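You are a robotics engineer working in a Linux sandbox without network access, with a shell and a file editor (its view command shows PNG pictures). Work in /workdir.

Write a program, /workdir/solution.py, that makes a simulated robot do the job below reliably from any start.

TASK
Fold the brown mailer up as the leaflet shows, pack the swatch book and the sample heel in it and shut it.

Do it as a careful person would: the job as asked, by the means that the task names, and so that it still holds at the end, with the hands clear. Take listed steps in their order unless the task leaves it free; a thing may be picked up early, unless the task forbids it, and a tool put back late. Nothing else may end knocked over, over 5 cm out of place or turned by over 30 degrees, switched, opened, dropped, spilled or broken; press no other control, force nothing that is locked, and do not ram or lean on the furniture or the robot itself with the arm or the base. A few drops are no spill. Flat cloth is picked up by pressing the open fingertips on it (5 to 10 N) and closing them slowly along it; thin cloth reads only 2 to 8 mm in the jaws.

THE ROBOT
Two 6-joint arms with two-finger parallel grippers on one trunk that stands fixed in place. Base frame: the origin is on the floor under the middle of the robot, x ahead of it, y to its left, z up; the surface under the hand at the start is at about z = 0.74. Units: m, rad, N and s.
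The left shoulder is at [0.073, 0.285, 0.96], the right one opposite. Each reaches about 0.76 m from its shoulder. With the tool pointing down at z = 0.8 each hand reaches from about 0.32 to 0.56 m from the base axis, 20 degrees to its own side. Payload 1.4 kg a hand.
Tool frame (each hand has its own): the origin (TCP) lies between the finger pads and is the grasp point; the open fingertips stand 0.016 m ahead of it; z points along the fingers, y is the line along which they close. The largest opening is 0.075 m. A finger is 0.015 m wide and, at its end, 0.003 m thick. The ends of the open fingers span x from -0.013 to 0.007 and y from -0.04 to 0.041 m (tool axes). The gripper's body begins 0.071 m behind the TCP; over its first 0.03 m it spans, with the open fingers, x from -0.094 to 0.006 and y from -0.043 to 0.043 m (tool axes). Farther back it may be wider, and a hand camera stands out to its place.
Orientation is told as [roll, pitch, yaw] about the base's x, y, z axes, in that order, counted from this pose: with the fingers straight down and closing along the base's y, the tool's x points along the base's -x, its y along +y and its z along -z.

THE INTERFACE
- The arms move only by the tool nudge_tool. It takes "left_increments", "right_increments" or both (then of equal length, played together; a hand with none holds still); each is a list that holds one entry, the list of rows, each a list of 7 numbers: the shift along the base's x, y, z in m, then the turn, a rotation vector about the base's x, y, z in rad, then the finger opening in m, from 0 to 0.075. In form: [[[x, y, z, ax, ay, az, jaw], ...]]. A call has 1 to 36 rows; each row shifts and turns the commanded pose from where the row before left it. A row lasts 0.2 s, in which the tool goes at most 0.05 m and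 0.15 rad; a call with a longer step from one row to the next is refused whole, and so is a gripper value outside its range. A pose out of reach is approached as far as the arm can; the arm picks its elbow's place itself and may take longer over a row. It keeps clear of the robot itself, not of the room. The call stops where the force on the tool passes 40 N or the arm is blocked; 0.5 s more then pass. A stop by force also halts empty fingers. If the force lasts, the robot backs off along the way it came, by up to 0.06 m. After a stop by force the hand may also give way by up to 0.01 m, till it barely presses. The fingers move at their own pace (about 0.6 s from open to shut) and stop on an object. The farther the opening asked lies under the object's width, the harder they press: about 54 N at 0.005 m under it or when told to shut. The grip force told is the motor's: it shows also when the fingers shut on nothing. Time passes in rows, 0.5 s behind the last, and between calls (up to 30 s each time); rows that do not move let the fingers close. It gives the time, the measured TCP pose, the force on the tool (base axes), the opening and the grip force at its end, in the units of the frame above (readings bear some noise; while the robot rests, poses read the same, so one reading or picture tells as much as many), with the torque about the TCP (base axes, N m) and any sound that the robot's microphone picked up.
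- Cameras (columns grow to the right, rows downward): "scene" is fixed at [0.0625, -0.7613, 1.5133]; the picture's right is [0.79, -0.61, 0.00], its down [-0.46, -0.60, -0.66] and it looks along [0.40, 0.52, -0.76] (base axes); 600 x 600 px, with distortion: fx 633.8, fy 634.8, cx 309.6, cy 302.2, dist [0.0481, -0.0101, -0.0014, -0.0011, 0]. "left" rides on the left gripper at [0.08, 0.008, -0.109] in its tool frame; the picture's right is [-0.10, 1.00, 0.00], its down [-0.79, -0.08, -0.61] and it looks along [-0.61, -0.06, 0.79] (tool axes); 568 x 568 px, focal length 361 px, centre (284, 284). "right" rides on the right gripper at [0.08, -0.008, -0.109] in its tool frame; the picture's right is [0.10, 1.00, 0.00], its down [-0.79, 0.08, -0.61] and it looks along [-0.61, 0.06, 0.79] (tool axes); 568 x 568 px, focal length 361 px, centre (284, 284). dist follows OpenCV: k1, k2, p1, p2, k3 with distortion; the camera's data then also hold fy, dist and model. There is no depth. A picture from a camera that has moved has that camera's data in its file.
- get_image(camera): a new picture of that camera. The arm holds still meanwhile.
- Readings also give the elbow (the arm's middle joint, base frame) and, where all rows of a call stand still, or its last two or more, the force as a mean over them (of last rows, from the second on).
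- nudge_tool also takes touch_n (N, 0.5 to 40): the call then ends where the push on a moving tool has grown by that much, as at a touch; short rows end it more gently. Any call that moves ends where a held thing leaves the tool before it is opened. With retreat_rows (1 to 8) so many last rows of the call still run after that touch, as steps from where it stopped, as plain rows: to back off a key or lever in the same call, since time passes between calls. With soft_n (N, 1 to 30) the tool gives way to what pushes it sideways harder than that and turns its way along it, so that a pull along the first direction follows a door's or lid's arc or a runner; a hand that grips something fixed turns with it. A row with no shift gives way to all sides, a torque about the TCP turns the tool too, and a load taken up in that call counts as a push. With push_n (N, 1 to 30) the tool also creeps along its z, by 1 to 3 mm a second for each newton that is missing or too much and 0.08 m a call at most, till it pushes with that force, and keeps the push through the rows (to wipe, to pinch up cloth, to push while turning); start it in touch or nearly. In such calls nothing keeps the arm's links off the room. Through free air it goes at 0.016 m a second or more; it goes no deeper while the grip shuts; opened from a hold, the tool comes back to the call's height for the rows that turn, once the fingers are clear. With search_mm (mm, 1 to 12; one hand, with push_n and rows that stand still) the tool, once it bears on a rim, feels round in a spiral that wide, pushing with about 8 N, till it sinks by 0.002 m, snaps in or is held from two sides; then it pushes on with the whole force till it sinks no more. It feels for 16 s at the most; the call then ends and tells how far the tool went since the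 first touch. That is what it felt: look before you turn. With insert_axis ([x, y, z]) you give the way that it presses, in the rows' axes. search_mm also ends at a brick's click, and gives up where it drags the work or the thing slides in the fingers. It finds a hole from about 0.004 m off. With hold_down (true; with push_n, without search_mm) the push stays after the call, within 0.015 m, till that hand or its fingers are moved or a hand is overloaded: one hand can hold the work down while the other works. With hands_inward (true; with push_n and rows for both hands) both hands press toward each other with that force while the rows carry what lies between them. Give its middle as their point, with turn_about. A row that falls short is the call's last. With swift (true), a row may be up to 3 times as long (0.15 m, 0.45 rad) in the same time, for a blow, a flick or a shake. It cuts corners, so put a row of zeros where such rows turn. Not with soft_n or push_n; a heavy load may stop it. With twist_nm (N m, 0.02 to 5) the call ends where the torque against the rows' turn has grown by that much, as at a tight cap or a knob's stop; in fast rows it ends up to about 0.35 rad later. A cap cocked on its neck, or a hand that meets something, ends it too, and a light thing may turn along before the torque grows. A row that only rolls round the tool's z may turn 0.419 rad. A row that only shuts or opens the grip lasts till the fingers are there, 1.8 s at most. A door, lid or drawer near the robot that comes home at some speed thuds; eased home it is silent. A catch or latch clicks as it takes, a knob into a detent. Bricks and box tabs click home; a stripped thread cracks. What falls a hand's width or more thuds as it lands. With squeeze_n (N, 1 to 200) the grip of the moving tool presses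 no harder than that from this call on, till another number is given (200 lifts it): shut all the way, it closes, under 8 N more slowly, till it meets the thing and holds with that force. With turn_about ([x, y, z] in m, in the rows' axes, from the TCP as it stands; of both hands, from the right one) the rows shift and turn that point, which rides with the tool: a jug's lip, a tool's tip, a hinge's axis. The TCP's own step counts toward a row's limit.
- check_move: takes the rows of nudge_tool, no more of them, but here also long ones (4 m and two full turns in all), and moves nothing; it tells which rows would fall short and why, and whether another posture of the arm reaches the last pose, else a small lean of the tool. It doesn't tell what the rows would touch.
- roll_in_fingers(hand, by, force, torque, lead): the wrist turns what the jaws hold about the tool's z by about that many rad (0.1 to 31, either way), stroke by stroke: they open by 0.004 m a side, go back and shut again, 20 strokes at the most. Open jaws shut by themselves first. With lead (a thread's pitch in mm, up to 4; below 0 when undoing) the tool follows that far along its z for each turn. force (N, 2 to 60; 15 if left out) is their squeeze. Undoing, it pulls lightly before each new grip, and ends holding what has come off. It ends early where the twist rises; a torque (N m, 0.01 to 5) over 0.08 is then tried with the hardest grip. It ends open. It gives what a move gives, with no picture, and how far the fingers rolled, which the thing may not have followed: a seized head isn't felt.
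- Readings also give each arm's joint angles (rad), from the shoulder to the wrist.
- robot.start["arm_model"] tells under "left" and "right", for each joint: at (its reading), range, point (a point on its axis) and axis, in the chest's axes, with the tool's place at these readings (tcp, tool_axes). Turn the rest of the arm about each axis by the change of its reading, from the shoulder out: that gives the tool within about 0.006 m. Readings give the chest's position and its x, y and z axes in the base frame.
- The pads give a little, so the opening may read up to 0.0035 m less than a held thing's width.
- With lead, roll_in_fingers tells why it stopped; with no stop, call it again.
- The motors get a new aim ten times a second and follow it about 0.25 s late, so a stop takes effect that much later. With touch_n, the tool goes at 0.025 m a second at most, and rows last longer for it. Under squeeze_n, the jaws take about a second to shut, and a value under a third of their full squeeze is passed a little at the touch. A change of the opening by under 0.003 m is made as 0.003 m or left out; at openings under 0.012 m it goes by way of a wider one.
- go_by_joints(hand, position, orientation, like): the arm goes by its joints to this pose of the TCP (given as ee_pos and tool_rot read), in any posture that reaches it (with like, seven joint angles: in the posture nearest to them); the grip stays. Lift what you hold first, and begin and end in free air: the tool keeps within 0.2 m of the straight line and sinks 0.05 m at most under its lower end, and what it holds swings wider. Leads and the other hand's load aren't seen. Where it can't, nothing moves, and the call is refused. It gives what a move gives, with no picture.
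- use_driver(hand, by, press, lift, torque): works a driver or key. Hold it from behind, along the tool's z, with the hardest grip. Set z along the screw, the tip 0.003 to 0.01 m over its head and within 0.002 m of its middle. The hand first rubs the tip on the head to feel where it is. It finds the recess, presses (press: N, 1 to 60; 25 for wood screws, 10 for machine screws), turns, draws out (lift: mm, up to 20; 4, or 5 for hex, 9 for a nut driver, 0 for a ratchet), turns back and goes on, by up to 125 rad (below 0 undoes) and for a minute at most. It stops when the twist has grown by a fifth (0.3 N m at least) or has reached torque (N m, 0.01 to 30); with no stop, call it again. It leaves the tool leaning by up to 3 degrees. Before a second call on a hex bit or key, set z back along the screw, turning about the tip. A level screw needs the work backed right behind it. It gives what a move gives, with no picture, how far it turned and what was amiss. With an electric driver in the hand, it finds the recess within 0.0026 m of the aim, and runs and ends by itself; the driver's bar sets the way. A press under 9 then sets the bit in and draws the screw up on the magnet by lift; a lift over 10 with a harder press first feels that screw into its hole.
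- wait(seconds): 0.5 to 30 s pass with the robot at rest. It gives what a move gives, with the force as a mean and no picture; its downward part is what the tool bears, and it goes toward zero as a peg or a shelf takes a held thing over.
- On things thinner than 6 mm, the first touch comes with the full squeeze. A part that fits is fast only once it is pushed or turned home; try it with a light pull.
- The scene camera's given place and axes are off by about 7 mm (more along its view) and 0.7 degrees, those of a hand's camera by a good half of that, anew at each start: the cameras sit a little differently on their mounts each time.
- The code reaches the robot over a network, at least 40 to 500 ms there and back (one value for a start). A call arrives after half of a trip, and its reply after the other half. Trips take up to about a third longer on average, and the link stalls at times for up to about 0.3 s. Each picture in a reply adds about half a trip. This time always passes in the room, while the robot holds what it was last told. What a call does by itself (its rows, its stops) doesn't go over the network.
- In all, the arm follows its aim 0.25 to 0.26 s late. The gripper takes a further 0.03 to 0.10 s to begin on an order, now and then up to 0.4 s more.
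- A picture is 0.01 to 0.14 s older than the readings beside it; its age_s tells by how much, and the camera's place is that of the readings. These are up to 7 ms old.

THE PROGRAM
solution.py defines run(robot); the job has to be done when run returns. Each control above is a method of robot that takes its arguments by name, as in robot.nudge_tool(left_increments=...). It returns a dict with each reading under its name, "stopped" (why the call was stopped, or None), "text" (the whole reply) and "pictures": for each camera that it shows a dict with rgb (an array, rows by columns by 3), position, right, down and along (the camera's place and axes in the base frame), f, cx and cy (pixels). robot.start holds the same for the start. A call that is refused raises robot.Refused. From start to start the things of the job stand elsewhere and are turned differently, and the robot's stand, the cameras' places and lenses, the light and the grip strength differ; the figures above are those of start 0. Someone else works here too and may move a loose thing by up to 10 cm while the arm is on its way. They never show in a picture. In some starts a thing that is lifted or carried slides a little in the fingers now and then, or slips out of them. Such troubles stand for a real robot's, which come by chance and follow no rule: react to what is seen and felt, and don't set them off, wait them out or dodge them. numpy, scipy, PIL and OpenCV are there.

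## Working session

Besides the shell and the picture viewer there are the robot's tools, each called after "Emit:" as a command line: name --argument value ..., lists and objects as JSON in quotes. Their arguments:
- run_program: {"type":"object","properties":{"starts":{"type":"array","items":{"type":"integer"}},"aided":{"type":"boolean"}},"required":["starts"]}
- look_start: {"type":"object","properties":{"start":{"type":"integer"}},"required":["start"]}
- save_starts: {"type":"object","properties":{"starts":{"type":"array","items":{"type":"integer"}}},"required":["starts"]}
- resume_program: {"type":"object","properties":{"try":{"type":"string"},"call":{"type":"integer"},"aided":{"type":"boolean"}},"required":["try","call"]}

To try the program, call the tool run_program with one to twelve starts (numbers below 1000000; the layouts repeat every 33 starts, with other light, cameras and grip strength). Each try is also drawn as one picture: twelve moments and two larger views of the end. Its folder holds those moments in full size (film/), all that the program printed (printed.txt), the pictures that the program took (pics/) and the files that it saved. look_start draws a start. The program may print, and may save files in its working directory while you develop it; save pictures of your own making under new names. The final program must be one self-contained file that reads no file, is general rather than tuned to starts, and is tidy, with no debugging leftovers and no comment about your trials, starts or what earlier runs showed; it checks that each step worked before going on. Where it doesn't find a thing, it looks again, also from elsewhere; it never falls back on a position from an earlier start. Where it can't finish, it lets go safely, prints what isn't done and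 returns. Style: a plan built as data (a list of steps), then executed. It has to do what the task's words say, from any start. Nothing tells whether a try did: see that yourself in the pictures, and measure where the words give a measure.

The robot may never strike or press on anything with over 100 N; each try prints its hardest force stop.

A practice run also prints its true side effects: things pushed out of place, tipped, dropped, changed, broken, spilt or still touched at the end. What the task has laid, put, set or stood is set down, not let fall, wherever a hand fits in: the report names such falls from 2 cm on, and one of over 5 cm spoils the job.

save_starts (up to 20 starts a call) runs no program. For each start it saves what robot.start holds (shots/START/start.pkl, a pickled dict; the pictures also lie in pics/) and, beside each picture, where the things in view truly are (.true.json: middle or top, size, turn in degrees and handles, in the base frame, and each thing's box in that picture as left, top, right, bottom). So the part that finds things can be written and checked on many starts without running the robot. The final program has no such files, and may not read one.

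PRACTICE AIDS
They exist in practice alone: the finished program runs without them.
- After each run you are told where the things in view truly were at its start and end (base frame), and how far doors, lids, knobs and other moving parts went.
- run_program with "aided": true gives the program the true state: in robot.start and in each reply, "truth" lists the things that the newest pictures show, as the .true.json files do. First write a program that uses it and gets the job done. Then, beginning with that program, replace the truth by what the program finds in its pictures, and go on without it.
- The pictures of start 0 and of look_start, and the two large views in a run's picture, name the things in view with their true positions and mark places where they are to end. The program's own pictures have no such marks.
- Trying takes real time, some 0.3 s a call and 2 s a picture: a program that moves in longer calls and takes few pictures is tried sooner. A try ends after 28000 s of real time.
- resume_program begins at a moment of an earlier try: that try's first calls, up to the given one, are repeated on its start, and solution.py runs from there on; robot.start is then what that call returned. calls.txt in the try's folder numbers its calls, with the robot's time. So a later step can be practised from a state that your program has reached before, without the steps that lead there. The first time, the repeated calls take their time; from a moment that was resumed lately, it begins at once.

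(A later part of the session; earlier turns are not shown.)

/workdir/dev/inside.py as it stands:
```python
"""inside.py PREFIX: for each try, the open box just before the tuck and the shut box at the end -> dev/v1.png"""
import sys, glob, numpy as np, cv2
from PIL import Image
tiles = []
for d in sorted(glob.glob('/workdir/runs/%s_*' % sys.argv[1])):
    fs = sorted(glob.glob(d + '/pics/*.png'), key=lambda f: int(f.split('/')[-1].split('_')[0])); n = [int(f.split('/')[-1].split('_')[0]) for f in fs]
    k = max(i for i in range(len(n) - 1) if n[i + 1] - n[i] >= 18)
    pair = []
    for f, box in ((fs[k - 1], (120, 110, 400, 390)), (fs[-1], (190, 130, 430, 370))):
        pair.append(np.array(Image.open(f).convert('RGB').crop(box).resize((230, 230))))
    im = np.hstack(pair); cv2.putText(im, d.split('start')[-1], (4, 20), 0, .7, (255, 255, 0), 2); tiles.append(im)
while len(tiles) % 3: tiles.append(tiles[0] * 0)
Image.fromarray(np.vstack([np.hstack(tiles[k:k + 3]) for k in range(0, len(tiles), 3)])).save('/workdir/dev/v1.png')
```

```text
truly, at the end (base frame, m): brown mailer right wall top middle [0.422, -0.099, 0.804], turned to 90.8 degrees (shut 90.0, open 0.0); brown mailer left wall top middle [0.423, 0.101, 0.804], turned to 91.0 degrees (shut 90.0, open 0.0); brown mailer right outer wall middle [0.422, -0.102, 0.773], turned to 89.6 degrees (shut 90.0, open 0.0); brown mailer right lid wing middle [0.422, -0.091, 0.779], turned to 89.1 degrees (shut 90.0, open 0.0); brown mailer left outer wall middle [0.423, 0.105, 0.773], turned to 89.6 degrees (shut 90.0, open 0.0); brown mailer left lid wing middle [0.423, 0.094, 0.779], turned to 89.1 degrees (shut 90.0, open 0.0); brown mailer left inner wall middle [0.423, 0.098, 0.773], turned to 88.4 degrees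 (shut 90.0, open 0.0); brown mailer lid middle [0.423, 0.001, 0.802], turned to 90.9 degrees (shut 90.0, open 0.0); brown mailer front wall middle [0.358, 0.002, 0.773], turned to 89.2 degrees (shut 90.0, open 0.0); brown mailer tuck flap middle [0.361, 0.002, 0.772], turned to 88.7 degrees (shut 90.0, open 0.0); brown mailer back wall middle [0.486, 0.001, 0.773], turned to 91.2 degrees (shut 90.0, open 0.0); orange t-shirt middle [0.683, 0.393, 0.784], its own corners (two of the hem, then the upper outer ends) [[0.675, 0.487, 0.744], [0.702, 0.383, 0.742], [0.554, 0.474, 0.752], [0.742, 0.462, 0.741]], the middle of its top edge [0.651, 0.283, 0.744], 12% lying open
truly, parts that move: brown mailer front wall turns from 90 (shut) to 0 (open) degrees: 0 at the start, 0 to 136.3 on the way, 89.2 at the end; brown mailer left front ear turns from 90 (shut) to 0 (open) degrees: -0 at the start, -3.5 to 158.5 on the way, 89.6 at the end; brown mailer right front ear turns from 90 (shut) to 0 (open) degrees: -0 at the start, -4 to 153.4 on the way, 89.6 at the end; brown mailer left outer wall turns from 90 (shut) to 0 (open) degrees: 0 at the start, 0 to 90.5 on the way, 89.6 at the end; brown mailer left wall top turns from 90 (shut) to 0 (open) degrees: 0 at the start, 0 to 99.1 on the way, 91 at the end; brown mailer left inner wall turns from 90 (shut) to 0 (open) degrees: 0 at the start, 0 to 107.8 on the way, 88.4 at the end; brown mailer right outer wall turns from 90 (shut) to 0 (open) degrees: 0 at the start, 0 to 90.4 on the way, 89.6 at the end; brown mailer right inner wall turns from 90 (shut) to 0 (open) degrees: 0 at the start, 0 to 108.9 on the way, 88.5 at the end
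The mailer is folded, packed and shut.

start 160: the program ran to its end; ended at 1154 s after 570 calls; force stops 0; side effects: none; picture: runs/124_start160/film.png
truly, at the start (base frame, m): brown mailer middle [0.335, -0.163, 0.741], turned -65.0 degrees; swatch book middle [0.4, 0.186, 0.748], turned 125.0 degrees; brown mailer inside top [0.338, -0.161, 0.743], turned -65.0 degrees; sample heel middle [0.348, -0.503, 0.748], turned -12.0 degrees; brown mailer left wall top middle [0.263, -0.009, 0.741], turned to 0.0 degrees (shut 90.0, open 0.0); brown mailer left outer wall middle [0.278, -0.041, 0.741], turned to 0.0 degrees (shut 90.0, open 0.0); brown mailer left inner wall middle [0.249, 0.022, 0.741], turned to 0.0 degrees (shut 90.0, open 0.0); brown mailer right front ear middle [0.304, -0.319, 0.741], turned to -0.0 degrees (shut 90.0, open 0.0); brown mailer right inner wall middle [0.421, -0.348, 0.741], turned to 0.0 degrees (shut 90.0, open 0.0); brown mailer right wall top middle [0.407, -0.317, 0.741], turned to 0.0 degrees (shut 90.0, open 0.0); brown mailer left back ear middle [0.366, -0.007, 0.741], turned to 0.0 degrees (shut 90.0, open 0.0); brown mailer right outer wall middle [0.392, -0.285, 0.741], turned to 0.0 degrees (shut 90.0, open 0.0); brown mailer left front ear middle [0.195, -0.086, 0.741], turned to -0.0 degrees (shut 90.0, open 0.0); brown mailer back wall middle [0.422, -0.123, 0.741], turned to -0.0 degrees (shut 90.0, open 0.0); brown mailer right back ear middle [0.475, -0.24, 0.741], turned to 0.0 degrees (shut 90.0, open 0.0); brown mailer left lid wing middle [0.459, 0.022, 0.741], turned to 0.0 degrees (shut 90.0, open 0.0)
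truly, at the end (base frame, m): brown mailer right wall top middle [0.421, -0.104, 0.804], turned to 91.9 degrees (shut 90.0, open 0.0); brown mailer left wall top middle [0.421, 0.096, 0.805], turned to 90.2 degrees (shut 90.0, open 0.0); brown mailer right outer wall middle [0.421, -0.108, 0.773], turned to 89.6 degrees (shut 90.0, open 0.0); brown mailer right lid wing middle [0.421, -0.096, 0.779], turned to 89.0 degrees (shut 90.0, open 0.0); brown mailer right inner wall middle [0.421, -0.1, 0.773], turned to 87.5 degrees (shut 90.0, open 0.0); brown mailer left outer wall middle [0.421, 0.1, 0.773], turned to 89.6 degrees (shut 90.0, open 0.0); brown mailer left lid wing middle [0.421, 0.088, 0.779], turned to 89.1 degrees (shut 90.0, open 0.0); brown mailer left inner wall middle [0.421, 0.092, 0.773], turned to 89.1 degrees (shut 90.0, open 0.0); brown mailer lid middle [0.421, -0.004, 0.802], turned to 90.9 degrees (shut 90.0, open 0.0); brown mailer front wall middle [0.357, -0.004, 0.773], turned to 89.2 degrees (shut 90.0, open 0.0); brown mailer back wall middle [0.485, -0.004, 0.773], turned to 91.2 degrees (shut 90.0, open 0.0); orange t-shirt middle [0.633, 0.343, 0.784], its own corners (two of the hem, then the upper outer ends) [[0.625, 0.437, 0.744], [0.652, 0.333, 0.742], [0.504, 0.424, 0.752], [0.692, 0.412, 0.741]], the middle of its top edge [0.601, 0.233, 0.744], 12% lying open; mailer leaflet middle [0.82, -0.223, 0.873], turned -107.0 degrees
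truly, parts that move: brown mailer left wall top turns from 90 (shut) to 0 (open) degrees: 0 at the start, 0 to 90.5 on the way, 90.2 at the end; brown mailer left outer wall turns from 90 (shut) to 0 (open) degrees: 0 at the start, -0.1 to 90.5 on the way, 89.6 at the end; brown mailer left inner wall turns from 90 (shut) to 0 (open) degrees: 0 at the start, 0 to 110.6 on the way, 89.1 at the end; brown mailer right front ear turns from 90 (shut) to 0 (open) degrees: -0 at the start, -2.6 to 150.5 on the way, 89.6 at the end; brown mailer right inner wall turns from 90 (shut) to 0 (open) degrees: 0 at the start, 0 to 108.4 on the way, 87.5 at the end; brown mailer right wall top turns from 90 (shut) to 0 (open) degrees: 0 at the start, 0 to 99.2 on the way, 91.9 at the end; brown mailer left back ear turns from 90 (shut) to 0 (open) degrees: 0 at the start, -62.2 to 142.3 on the way, 89.6 at the end; brown mailer right outer wall turns from 90 (shut) to 0 (open) degrees: 0 at the start, 0 to 90.4 on the way, 89.6 at the end
The mailer is folded, packed and shut.

start 161: the program ran to its end; ended at 1146 s after 599 calls; force stops 0; side effects: none; picture: runs/124_start161/film.png
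truly, at the start (base frame, m): brown mailer middle [0.445, -0.153, 0.741], turned -99.0 degrees; swatch book middle [0.375, 0.181, 0.748], turned 44.0 degrees; brown mailer inside top [0.449, -0.154, 0.743], turned -99.0 degrees; sample heel middle [0.379, -0.516, 0.748], turned -6.0 degrees; brown mailer left front ear middle [0.371, -0.012, 0.741], turned to -0.0 degrees (shut 90.0, open 0.0); brown mailer front wall middle [0.351, -0.139, 0.741], turned to 0.0 degrees (shut 90.0, open 0.0); brown mailer right front ear middle [0.332, -0.266, 0.741], turned to -0.0 degrees (shut 90.0, open 0.0); brown mailer left outer wall middle [0.465, -0.02, 0.741], turned to 0.0 degrees (shut 90.0, open 0.0); brown mailer left wall top middle [0.471, 0.015, 0.741], turned to 0.0 degrees (shut 90.0, open 0.0); brown mailer right inner wall middle [0.413, -0.355, 0.741], turned to 0.0 degrees (shut 90.0, open 0.0); brown mailer right wall top middle [0.419, -0.321, 0.741], turned to 0.0 degrees (shut 90.0, open 0.0); brown mailer left inner wall middle [0.476, 0.048, 0.741], turned to 0.0 degrees (shut 90.0, open 0.0); brown mailer right outer wall middle [0.424, -0.287, 0.741], turned to 0.0 degrees (shut 90.0, open 0.0); brown mailer right back ear middle [0.518, -0.295, 0.741], turned to 0.0 degrees (shut 90.0, open 0.0); brown mailer left back ear middle [0.558, -0.041, 0.741], turned to 0.0 degrees (shut 90.0, open 0.0); brown mailer back wall middle [0.539, -0.168, 0.741], turned to -0.0 degrees (shut 90.0, open 0.0)
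truly, at the end (base frame, m): brown mailer right wall top middle [0.423, -0.102, 0.804], turned to 91.8 degrees (shut 90.0, open 0.0); brown mailer left wall top middle [0.424, 0.099, 0.804], turned to 91.8 degrees (shut 90.0, open 0.0); brown mailer right outer wall middle [0.423, -0.105, 0.773], turned to 89.6 degrees (shut 90.0, open 0.0); brown mailer right lid wing middle [0.423, -0.094, 0.779], turned to 89.0 degrees (shut 90.0, open 0.0); brown mailer right inner wall middle [0.423, -0.098, 0.773], turned to 87.6 degrees (shut 90.0, open 0.0); brown mailer left outer wall middle [0.424, 0.102, 0.773], turned to 89.6 degrees (shut 90.0, open 0.0); brown mailer left lid wing middle [0.423, 0.091, 0.779], turned to 89.1 degrees (shut 90.0, open 0.0); brown mailer left inner wall middle [0.424, 0.095, 0.773], turned to 87.5 degrees (shut 90.0, open 0.0); brown mailer lid middle [0.423, -0.001, 0.802], turned to 90.9 degrees (shut 90.0, open 0.0); brown mailer front wall middle [0.359, -0.001, 0.773], turned to 89.2 degrees (shut 90.0, open 0.0); brown mailer back wall middle [0.486, -0.002, 0.773], turned to 91.2 degrees (shut 90.0, open 0.0); orange t-shirt middle [0.683, 0.343, 0.784], its own corners (two of the hem, then the upper outer ends) [[0.675, 0.437, 0.744], [0.702, 0.333, 0.742], [0.554, 0.424, 0.752], [0.742, 0.412, 0.741]], the middle of its top edge [0.651, 0.233, 0.744], 12% lying open
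truly, parts that move: brown mailer left front ear turns from 90 (shut) to 0 (open) degrees: -0 at the start, -3 to 160.2 on the way, 89.6 at the end; brown mailer front wall turns from 90 (shut) to 0 (open) degrees: 0 at the start, 0 to 136 on the way, 89.2 at the end; brown mailer right front ear turns from 90 (shut) to 0 (open) degrees: -0 at the start, -3 to 159.6 on the way, 89.6 at the end; brown mailer left outer wall turns from 90 (shut) to 0 (open) degrees: 0 at the start, 0 to 90.7 on the way, 89.6 at the end; brown mailer left wall top turns from 90 (shut) to 0 (open) degrees: 0 at the start, 0 to 92.1 on the way, 91.8 at the end; brown mailer right inner wall turns from 90 (shut) to 0 (open) degrees: 0 at the start, 0 to 109.3 on the way, 87.6 at the end; brown mailer right wall top turns from 90 (shut) to 0 (open) degrees: 0 at the start, 0 to 98.6 on the way, 91.8 at the end; brown mailer left inner wall turns from 90 (shut) to 0 (open) degrees: 0 at the start, 0 to 108.2 on the way, 87.5 at the end
The mailer is folded, packed and shut.

start 162: the program ran to its end; ended at 1104 s after 584 calls; force stops 0; side effects: none; picture: runs/124_start162/film.png
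truly, at the start (base frame, m): brown mailer middle [0.359, -0.229, 0.741], turned -122.0 degrees; swatch book middle [0.412, 0.152, 0.748], turned 141.0 degrees; brown mailer inside top [0.362, -0.232, 0.743], turned -122.0 degrees; sample heel middle [0.351, -0.558, 0.748], turned 10.0 degrees; brown mailer right outer wall middle [0.288, -0.344, 0.741], turned to 0.0 degrees (shut 90.0, open 0.0); brown mailer left front ear middle [0.347, -0.071, 0.741], turned to -0.0 degrees (shut 90.0, open 0.0); brown mailer right wall top middle [0.269, -0.374, 0.741], turned to 0.0 degrees (shut 90.0, open 0.0); brown mailer right inner wall middle [0.251, -0.403, 0.741], turned to 0.0 degrees (shut 90.0, open 0.0); brown mailer right back ear middle [0.371, -0.388, 0.741], turned to 0.0 degrees (shut 90.0, open 0.0); brown mailer right front ear middle [0.211, -0.289, 0.741], turned to -0.0 degrees (shut 90.0, open 0.0); brown mailer back wall middle [0.44, -0.28, 0.741], turned to -0.0 degrees (shut 90.0, open 0.0); brown mailer front wall middle [0.278, -0.179, 0.741], turned to 0.0 degrees (shut 90.0, open 0.0); brown mailer left wall top middle [0.449, -0.085, 0.741], turned to 0.0 degrees (shut 90.0, open 0.0); brown mailer left outer wall middle [0.43, -0.115, 0.741], turned to 0.0 degrees (shut 90.0, open 0.0); brown mailer left inner wall middle [0.467, -0.056, 0.741], turned to 0.0 degrees (shut 90.0, open 0.0); brown mailer right lid wing middle [0.46, -0.428, 0.741], turned to 0.0 degrees (shut 90.0, open 0.0)
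truly, at the end (base frame, m): brown mailer right wall top middle [0.426, -0.112, 0.804], turned to 92.7 degrees (shut 90.0, open 0.0); brown mailer left wall top middle [0.433, 0.088, 0.805], turned to 90.0 degrees (shut 90.0, open 0.0); brown mailer right outer wall middle [0.426, -0.115, 0.773], turned to 89.6 degrees (shut 90.0, open 0.0); brown mailer right lid wing middle [0.426, -0.104, 0.779], turned to 89.0 degrees (shut 90.0, open 0.0); brown mailer left outer wall middle [0.433, 0.092, 0.773], turned to 89.6 degrees (shut 90.0, open 0.0); brown mailer left lid wing middle [0.432, 0.08, 0.779], turned to 89.1 degrees (shut 90.0, open 0.0); brown mailer left inner wall middle [0.433, 0.084, 0.773], turned to 89.3 degrees (shut 90.0, open 0.0); brown mailer lid middle [0.43, -0.012, 0.802], turned to 90.9 degrees (shut 90.0, open 0.0); brown mailer front wall middle [0.365, -0.01, 0.773], turned to 89.2 degrees (shut 90.0, open 0.0); orange t-shirt middle [0.633, 0.291, 0.781], its own corners (two of the hem, then the upper outer ends) [[0.625, 0.387, 0.744], [0.652, 0.283, 0.742], [0.503, 0.372, 0.752], [0.692, 0.362, 0.741]], the middle of its top edge [0.601, 0.182, 0.744], 12% lying open; brown mailer back wall middle [0.493, -0.014, 0.773], turned to 91.2 degrees (shut 90.0, open 0.0); red reject tray middle [0.63, 0.505, 0.755], turned -90.0 degrees
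truly, parts that move: brown mailer right outer wall turns from 90 (shut) to 0 (open) degrees: 0 at the start, 0 to 90.5 on the way, 89.6 at the end; brown mailer left front ear turns from 90 (shut) to 0 (open) degrees: -0 at the start, -3.3 to 159.7 on the way, 89.6 at the end; brown mailer right wall top turns from 90 (shut) to 0 (open) degrees: 0 at the start, 0 to 98.3 on the way, 92.7 at the end; brown mailer right inner wall turns from 90 (shut) to 0 (open) degrees: 0 at the start, 0 to 108.7 on the way, 86.6 at the end; brown mailer right back ear turns from 90 (shut) to 0 (open) degrees: 0 at the start, -69.3 to 147.5 on the way, 89.6 at the end; brown mailer right front ear turns from 90 (shut) to 0 (open) degrees: -0 at the start, -3.3 to 164.6 on the way, 89.6 at the end; brown mailer back wall turns from 90 (shut) to 0 (open) degrees: -0 at the start, -0.3 to 159.3 on the way, 91.2 at the end; brown mailer front wall turns from 90 (shut) to 0 (open) degrees: 0 at the start, 0 to 136.2 on the way, 89.2 at the end
The mailer is folded, packed and shut.

start 163: the program ran to its end; ended at 1123 s after 569 calls; force stops 0; side effects: none; picture: runs/124_start163/film.png
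truly, at the start (base frame, m): brown mailer middle [0.447, -0.149, 0.741], turned -121.0 degrees; swatch book middle [0.454, 0.182, 0.748], turned 172.0 degrees; brown mailer inside top [0.451, -0.151, 0.743], turned -121.0 degrees; sample heel middle [0.445, -0.501, 0.748], turned -12.0 degrees; brown mailer right front ear middle [0.301, -0.211, 0.741], turned to -0.0 degrees (shut 90.0, open 0.0); brown mailer right outer wall middle [0.378, -0.265, 0.741], turned to 0.0 degrees (shut 90.0, open 0.0); brown mailer right wall top middle [0.36, -0.295, 0.741], turned to 0.0 degrees (shut 90.0, open 0.0); brown mailer right inner wall middle [0.343, -0.324, 0.741], turned to 0.0 degrees (shut 90.0, open 0.0); brown mailer front wall middle [0.365, -0.1, 0.741], turned to 0.0 degrees (shut 90.0, open 0.0); brown mailer right back ear middle [0.463, -0.307, 0.741], turned to 0.0 degrees (shut 90.0, open 0.0); brown mailer back wall middle [0.529, -0.198, 0.741], turned to -0.0 degrees (shut 90.0, open 0.0); brown mailer right lid wing middle [0.552, -0.345, 0.741], turned to 0.0 degrees (shut 90.0, open 0.0); brown mailer left front ear middle [0.432, 0.01, 0.741], turned to -0.0 degrees (shut 90.0, open 0.0); brown mailer left outer wall middle [0.516, -0.033, 0.741], turned to 0.0 degrees (shut 90.0, open 0.0); brown mailer lid middle [0.61, -0.245, 0.741], turned to 0.0 degrees (shut 90.0, open 0.0); brown mailer left back ear middle [0.594, -0.086, 0.741], turned to 0.0 degrees (shut 90.0, open 0.0)
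truly, at the end (base frame, m): brown mailer right wall top middle [0.418, -0.108, 0.804], turned to 92.1 degrees (shut 90.0, open 0.0); brown mailer left wall top middle [0.42, 0.092, 0.804], turned to 90.9 degrees (shut 90.0, open 0.0); brown mailer right outer wall middle [0.418, -0.112, 0.773], turned to 89.6 degrees (shut 90.0, open 0.0); brown mailer right lid wing middle [0.418, -0.101, 0.779], turned to 89.0 degrees (shut 90.0, open 0.0); brown mailer left outer wall middle [0.42, 0.095, 0.773], turned to 89.6 degrees (shut 90.0, open 0.0); brown mailer left lid wing middle [0.42, 0.084, 0.779], turned to 89.1 degrees (shut 90.0, open 0.0); brown mailer left inner wall middle [0.42, 0.088, 0.773], turned to 88.4 degrees (shut 90.0, open 0.0); brown mailer lid middle [0.419, -0.008, 0.802], turned to 90.9 degrees (shut 90.0, open 0.0); brown mailer front wall middle [0.354, -0.007, 0.773], turned to 89.2 degrees (shut 90.0, open 0.0); brown mailer back wall middle [0.482, -0.009, 0.773], turned to 91.2 degrees (shut 90.0, open 0.0); orange t-shirt middle [0.733, 0.343, 0.784], its own corners (two of the hem, then the upper outer ends) [[0.725, 0.437, 0.744], [0.752, 0.333, 0.742], [0.604, 0.424, 0.752], [0.792, 0.412, 0.741]], the middle of its top edge [0.701, 0.233, 0.744], 12% lying open
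truly, parts that move: brown mailer right front ear turns from 90 (shut) to 0 (open) degrees: -0 at the start, -3.9 to 156.4 on the way, 89.6 at the end; brown mailer right outer wall turns from 90 (shut) to 0 (open) degrees: 0 at the start, 0 to 90.4 on the way, 89.6 at the end; brown mailer right wall top turns from 90 (shut) to 0 (open) degrees: 0 at the start, 0 to 98.4 on the way, 92.1 at the end; brown mailer right inner wall turns from 90 (shut) to 0 (open) degrees: 0 at the start, 0 to 108.9 on the way, 87.2 at the end; brown mailer front wall turns from 90 (shut) to 0 (open) degrees: 0 at the start, 0 to 136.6 on the way, 89.2 at the end; brown mailer right back ear turns from 90 (shut) to 0 (open) degrees: 0 at the start, -68.7 to 151.6 on the way, 89.6 at the end; brown mailer back wall turns from 90 (shut) to 0 (open) degrees: -0 at the start, -0.5 to 159.2 on the way, 91.2 at the end; brown mailer right lid wing turns from 90 (shut) to 0 (open) degrees: 0 at the start, -34.8 to 147.1 on the way, 89 at the end
The mailer is folded, packed and shut.

start 164: the program ran to its end; ended at 1260 s after 586 calls; force stops 0; side effects: none; picture: runs/124_start164/film.png
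truly, at the start (base frame, m): brown mailer middle [0.375, -0.167, 0.741], turned -73.0 degrees; swatch book middle [0.433, 0.156, 0.748], turned -175.0 degrees; sample heel middle [0.411, -0.491, 0.748], turned -4.0 degrees; brown mailer right front ear middle [0.322, -0.318, 0.741], turned to -0.0 degrees (shut 90.0, open 0.0); brown mailer right inner wall middle [0.434, -0.363, 0.741], turned to 0.0 degrees (shut 90.0, open 0.0); brown mailer left inner wall middle [0.316, 0.028, 0.741], turned to 0.0 degrees (shut 90.0, open 0.0); brown mailer right wall top middle [0.424, -0.33, 0.741], turned to 0.0 degrees (shut 90.0, open 0.0); orange t-shirt middle [0.683, 0.343, 0.784], its own corners (two of the hem, then the upper outer ends) [[0.675, 0.437, 0.744], [0.702, 0.333, 0.742], [0.554, 0.424, 0.752], [0.742, 0.412, 0.741]], the middle of its top edge [0.651, 0.233, 0.744], 12% lying open; brown mailer right outer wall middle [0.414, -0.297, 0.741], turned to 0.0 degrees (shut 90.0, open 0.0); brown mailer left wall top middle [0.326, -0.005, 0.741], turned to 0.0 degrees (shut 90.0, open 0.0)
truly, at the end (base frame, m): brown mailer right wall top middle [0.425, -0.11, 0.804], turned to 91.8 degrees (shut 90.0, open 0.0); brown mailer left wall top middle [0.429, 0.091, 0.804], turned to 91.5 degrees (shut 90.0, open 0.0); brown mailer right outer wall middle [0.425, -0.113, 0.773], turned to 89.6 degrees (shut 90.0, open 0.0); brown mailer right lid wing middle [0.425, -0.102, 0.779], turned to 89.0 degrees (shut 90.0, open 0.0); brown mailer left outer wall middle [0.429, 0.094, 0.773], turned to 89.6 degrees (shut 90.0, open 0.0); brown mailer left lid wing middle [0.429, 0.083, 0.779], turned to 89.1 degrees (shut 90.0, open 0.0); brown mailer left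 inner wall middle [0.429, 0.087, 0.773], turned to 87.9 degrees (shut 90.0, open 0.0); brown mailer lid middle [0.428, -0.01, 0.802], turned to 90.9 degrees (shut 90.0, open 0.0); brown mailer front wall middle [0.363, -0.008, 0.773], turned to 89.2 degrees (shut 90.0, open 0.0); brown mailer back wall middle [0.491, -0.011, 0.773], turned to 91.2 degrees (shut 90.0, open 0.0); orange t-shirt middle [0.683, 0.343, 0.784], its own corners (two of the hem, then the upper outer ends) [[0.675, 0.437, 0.744], [0.702, 0.333, 0.742], [0.554, 0.424, 0.752], [0.742, 0.412, 0.741]], the middle of its top edge [0.651, 0.233, 0.744], 12% lying open
truly, parts that move: brown mailer right front ear turns from 90 (shut) to 0 (open) degrees: -0 at the start, -3.5 to 158.9 on the way, 89.6 at the end; brown mailer right inner wall turns from 90 (shut) to 0 (open) degrees: 0 at the start, 0 to 108.2 on the way, 87.6 at the end; brown mailer left inner wall turns from 90 (shut) to 0 (open) degrees: 0 at the start, 0 to 109.4 on the way, 87.9 at the end; brown mailer right wall top turns from 90 (shut) to 0 (open) degrees: 0 at the start, 0 to 99 on the way, 91.8 at the end; brown mailer right outer wall turns from 90 (shut) to 0 (open) degrees: 0 at the start, 0 to 90.5 on the way, 89.6 at the end; brown mailer left wall top turns from 90 (shut) to 0 (open) degrees: 0 at the start, 0 to 99 on the way, 91.5 at the end; brown mailer front wall turns from 90 (shut) to 0 (open) degrees: 0 at the start, 0 to 136.3 on the way, 89.2 at the end; brown mailer right back ear turns from 90 (shut) to 0 (open) degrees: 0 at the start, -61.7 to 154.5 on the way, 89.6 at the end
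The mailer is folded, packed and shut.

start 165: the program ran to its end; ended at 1168 s after 638 calls; force stops 0; side effects: none; picture: runs/124_start165/film.png
truly, at the start (base frame, m): brown mailer middle [0.33, -0.109, 0.741], turned -84.0 degrees; swatch book middle [0.415, 0.182, 0.748], turned -70.0 degrees; brown mailer inside top [0.334, -0.109, 0.743], turned -84.0 degrees; sample heel middle [0.379, -0.516, 0.748], turned 25.0 degrees; brown mailer left outer wall middle [0.315, 0.025, 0.741], turned to 0.0 degrees (shut 90.0, open 0.0); brown mailer left front ear middle [0.222, 0.008, 0.741], turned to -0.0 degrees (shut 90.0, open 0.0); brown mailer left wall top middle [0.311, 0.059, 0.741], turned to 0.0 degrees (shut 90.0, open 0.0); brown mailer left inner wall middle [0.307, 0.094, 0.741], turned to 0.0 degrees (shut 90.0, open 0.0); brown mailer front wall middle [0.235, -0.12, 0.741], turned to 0.0 degrees (shut 90.0, open 0.0); brown mailer left back ear middle [0.409, 0.029, 0.741], turned to 0.0 degrees (shut 90.0, open 0.0); brown mailer back wall middle [0.425, -0.099, 0.741], turned to -0.0 degrees (shut 90.0, open 0.0); brown mailer right outer wall middle [0.345, -0.243, 0.741], turned to 0.0 degrees (shut 90.0, open 0.0); brown mailer right wall top middle [0.349, -0.278, 0.741], turned to 0.0 degrees (shut 90.0, open 0.0); brown mailer right front ear middle [0.251, -0.248, 0.741], turned to -0.0 degrees (shut 90.0, open 0.0); brown mailer right inner wall middle [0.353, -0.312, 0.741], turned to 0.0 degrees (shut 90.0, open 0.0); brown mailer right back ear middle [0.438, -0.227, 0.741], turned to 0.0 degrees (shut 90.0, open 0.0)
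truly, at the end (base frame, m): brown mailer right wall top middle [0.434, -0.1, 0.804], turned to 91.7 degrees (shut 90.0, open 0.0); brown mailer left wall top middle [0.433, 0.1, 0.804], turned to 92.3 degrees (shut 90.0, open 0.0); brown mailer right outer wall middle [0.434, -0.104, 0.773], turned to 89.6 degrees (shut 90.0, open 0.0); brown mailer right lid wing middle [0.433, -0.093, 0.779], turned to 89.0 degrees (shut 90.0, open 0.0); brown mailer left outer wall middle [0.433, 0.103, 0.773], turned to 89.6 degrees (shut 90.0, open 0.0); brown mailer left lid wing middle [0.433, 0.092, 0.779], turned to 89.0 degrees (shut 90.0, open 0.0); brown mailer left inner wall middle [0.433, 0.096, 0.773], turned to 87.0 degrees (shut 90.0, open 0.0); brown mailer lid middle [0.434, 0.0, 0.802], turned to 90.9 degrees (shut 90.0, open 0.0); brown mailer front wall middle [0.369, 0.0, 0.773], turned to 89.2 degrees (shut 90.0, open 0.0); brown mailer back wall middle [0.497, 0.0, 0.773], turned to 91.2 degrees (shut 90.0, open 0.0); orange t-shirt middle [0.633, 0.343, 0.784], its own corners (two of the hem, then the upper outer ends) [[0.625, 0.437, 0.744], [0.652, 0.333, 0.742], [0.503, 0.423, 0.752], [0.692, 0.412, 0.741]], the middle of its top edge [0.601, 0.233, 0.744], 12% lying open; mailer leaflet middle [0.809, -0.273, 0.873], turned -85.0 degrees
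truly, parts that move: brown mailer left outer wall turns from 90 (shut) to 0 (open) degrees: 0 at the start, 0 to 90.5 on the way, 89.6 at the end; brown mailer left front ear turns from 90 (shut) to 0 (open) degrees: -0 at the start, -3.7 to 158.5 on the way, 89.6 at the end; brown mailer left wall top turns from 90 (shut) to 0 (open) degrees: 0 at the start, 0 to 98.2 on the way, 92.3 at the end; brown mailer left inner wall turns from 90 (shut) to 0 (open) degrees: 0 at the start, 0 to 107.7 on the way, 87 at the end; brown mailer front wall turns from 90 (shut) to 0 (open) degrees: 0 at the start, 0 to 136.4 on the way, 89.2 at the end; brown mailer left back ear turns from 90 (shut) to 0 (open) degrees: 0 at the start, -62.5 to 153.7 on the way, 89.6 at the end; brown mailer back wall turns from 90 (shut) to 0 (open) degrees: -0 at the start, -1 to 157.5 on the way, 91.2 at the end; brown mailer right outer wall turns from 90 (shut) to 0 (open) degrees: 0 at the start, 0 to 90.5 on the way, 89.6 at the end
The mailer is folded, packed and shut.
```

```bash
cd /workdir; python3 dev/inside.py 124; cmp solution.py solution_124.py && echo same; head -c 400 runs/124_start154/calls.txt; echo; for f in runs/124_start*/calls.txt; do echo "${f:14:3} $(grep -ci 'thud' $f) thud; $(grep -c 'left the tool' $f) left; $(grep -i 'thud\|left the tool\|its limit' $f | awk '{print $1}' | tr '\n' ' ')"; done
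```

```text
same
1 3.9 s nudge_tool
2 4.0 s get_image
3 7.8 s nudge_tool
4 8.7 s go_by_joints
5 9.6 s go_by_joints
6 9.7 s get_image
7 10.0 s get_image
8 10.2 s get_image
9 15.1 s nudge_tool
10 17.4 s nudge_tool
11 17.5 s get_image
12 20.1 s nudge_tool
13 20.3 s get_image
14 22.6 s nudge_tool
15 22.8 s get_image
16 26.0 s nudge_tool
17 26.2 s get_image
18 30.4 s nudge_tool
19 30.6 s get_image
20 34.8 s nudge_tool

154 0 thud; 0 left; 
155 0 thud; 0 left; 
156 0 thud; 0 left; 
157 0 thud; 0 left; 
158 0 thud; 0 left; 
159 0 thud; 0 left; 
160 0 thud; 0 left; 
161 0 thud; 0 left; 
162 0 thud; 0 left; 
163 0 thud; 0 left; 
164 0 thud; 0 left; 
165 0 thud; 0 left; 
```

View /workdir/dev/v1.png

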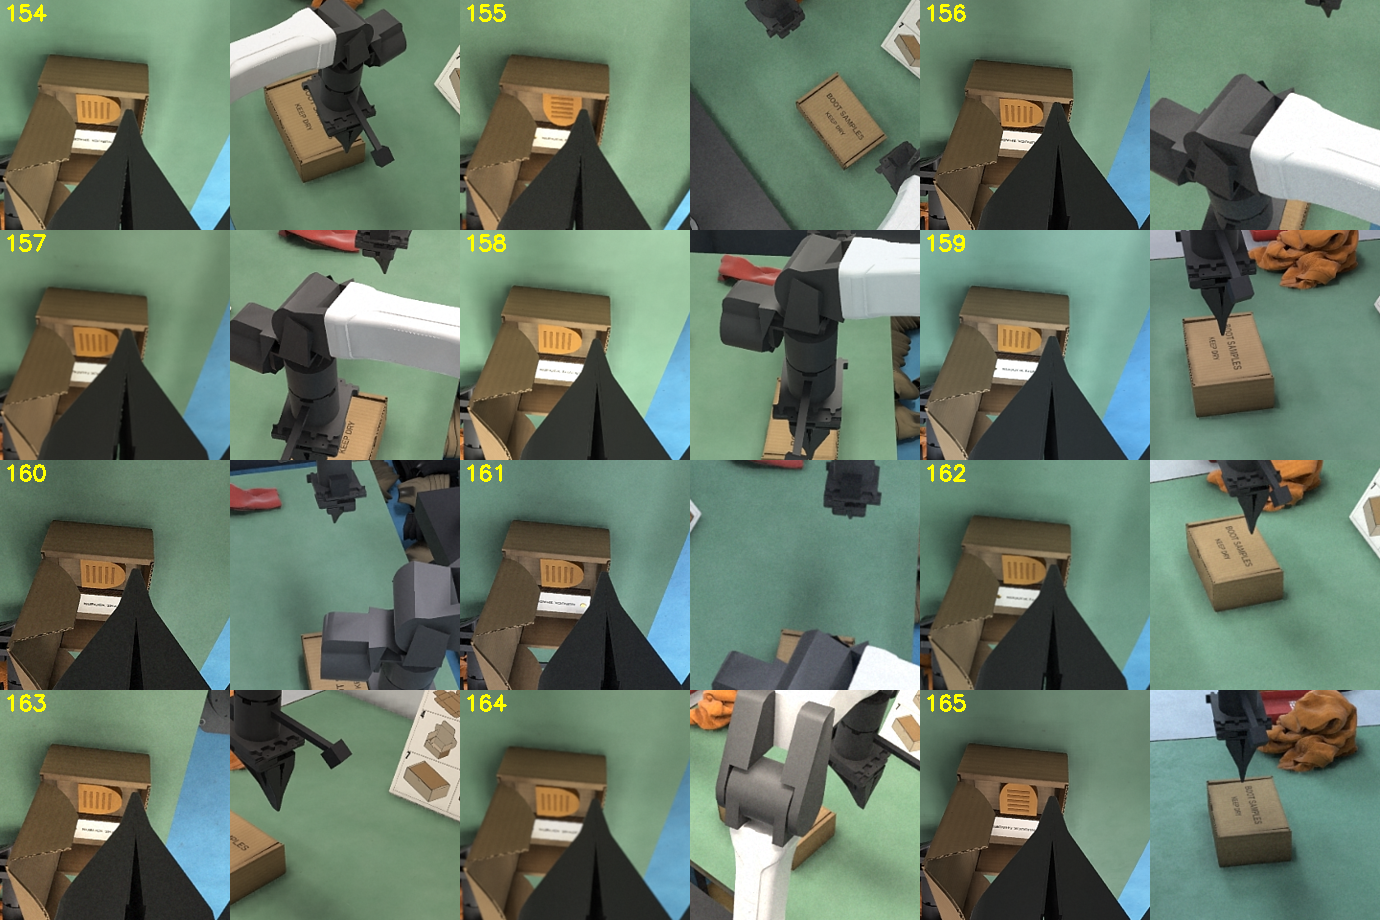

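```bash
cd /workdir; ls runs/124_start154; for f in runs/124_start*/calls.txt; do echo "${f:14:3} calls $(wc -l < $f) re-anchored at: $(grep go_by_joints $f | awk '$1>5{print $1}' | tr '\n' ' ') waits $(grep -c wait $f) checks $(grep -c check_move $f)"; done; cmp solution.py solution_124.py && echo final-ok
```

```text
calls.txt
film
film.png
pics
printed.txt
solution.py
154 calls 572 re-anchored at: 321 328 556 561  waits 11 checks 10
155 calls 603 re-anchored at: 153 183 424  waits 11 checks 14
156 calls 608 re-anchored at: 121 203 255 543 593  waits 12 checks 10
157 calls 601 re-anchored at: 179 344 351 407 414  waits 12 checks 12
158 calls 561 re-anchored at: 150 402  waits 11 checks 10
159 calls 592 re-anchored at: 161  waits 12 checks 14
160 calls 570 re-anchored at: 137 357 389  waits 11 checks 10
161 calls 599 re-anchored at: 187 345 352 408 415 583 588  waits 12 checks 10
162 calls 584 re-anchored at: 402 485  waits 11 checks 10
163 calls 569 re-anchored at: 217 249  waits 11 checks 10
164 calls 586 re-anchored at: 178 335 342 570 575  waits 12 checks 10
165 calls 638 re-anchored at: 342 349 405 412 456 514 622 627  waits 12 checks 14
final-ok
```

```bash
cd /workdir; for s in 154 156 157 159 161 164 165; do echo "$s $(grep wait runs/124_start$s/calls.txt | awk '{print $1}' | tr '\n' ' ')"; done
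```

```text
154 115 214 224 245 255 292 355 468 503 553 567 
156 114 144 252 263 284 294 332 392 505 540 590 603 
157 123 136 236 246 267 277 315 378 500 535 584 596 
159 126 139 239 249 270 280 318 378 491 526 575 587 
161 114 128 237 247 268 278 316 379 495 530 580 594 
164 113 127 227 237 258 268 306 369 482 517 567 581 
165 115 127 234 244 265 275 313 376 533 568 619 633 
```

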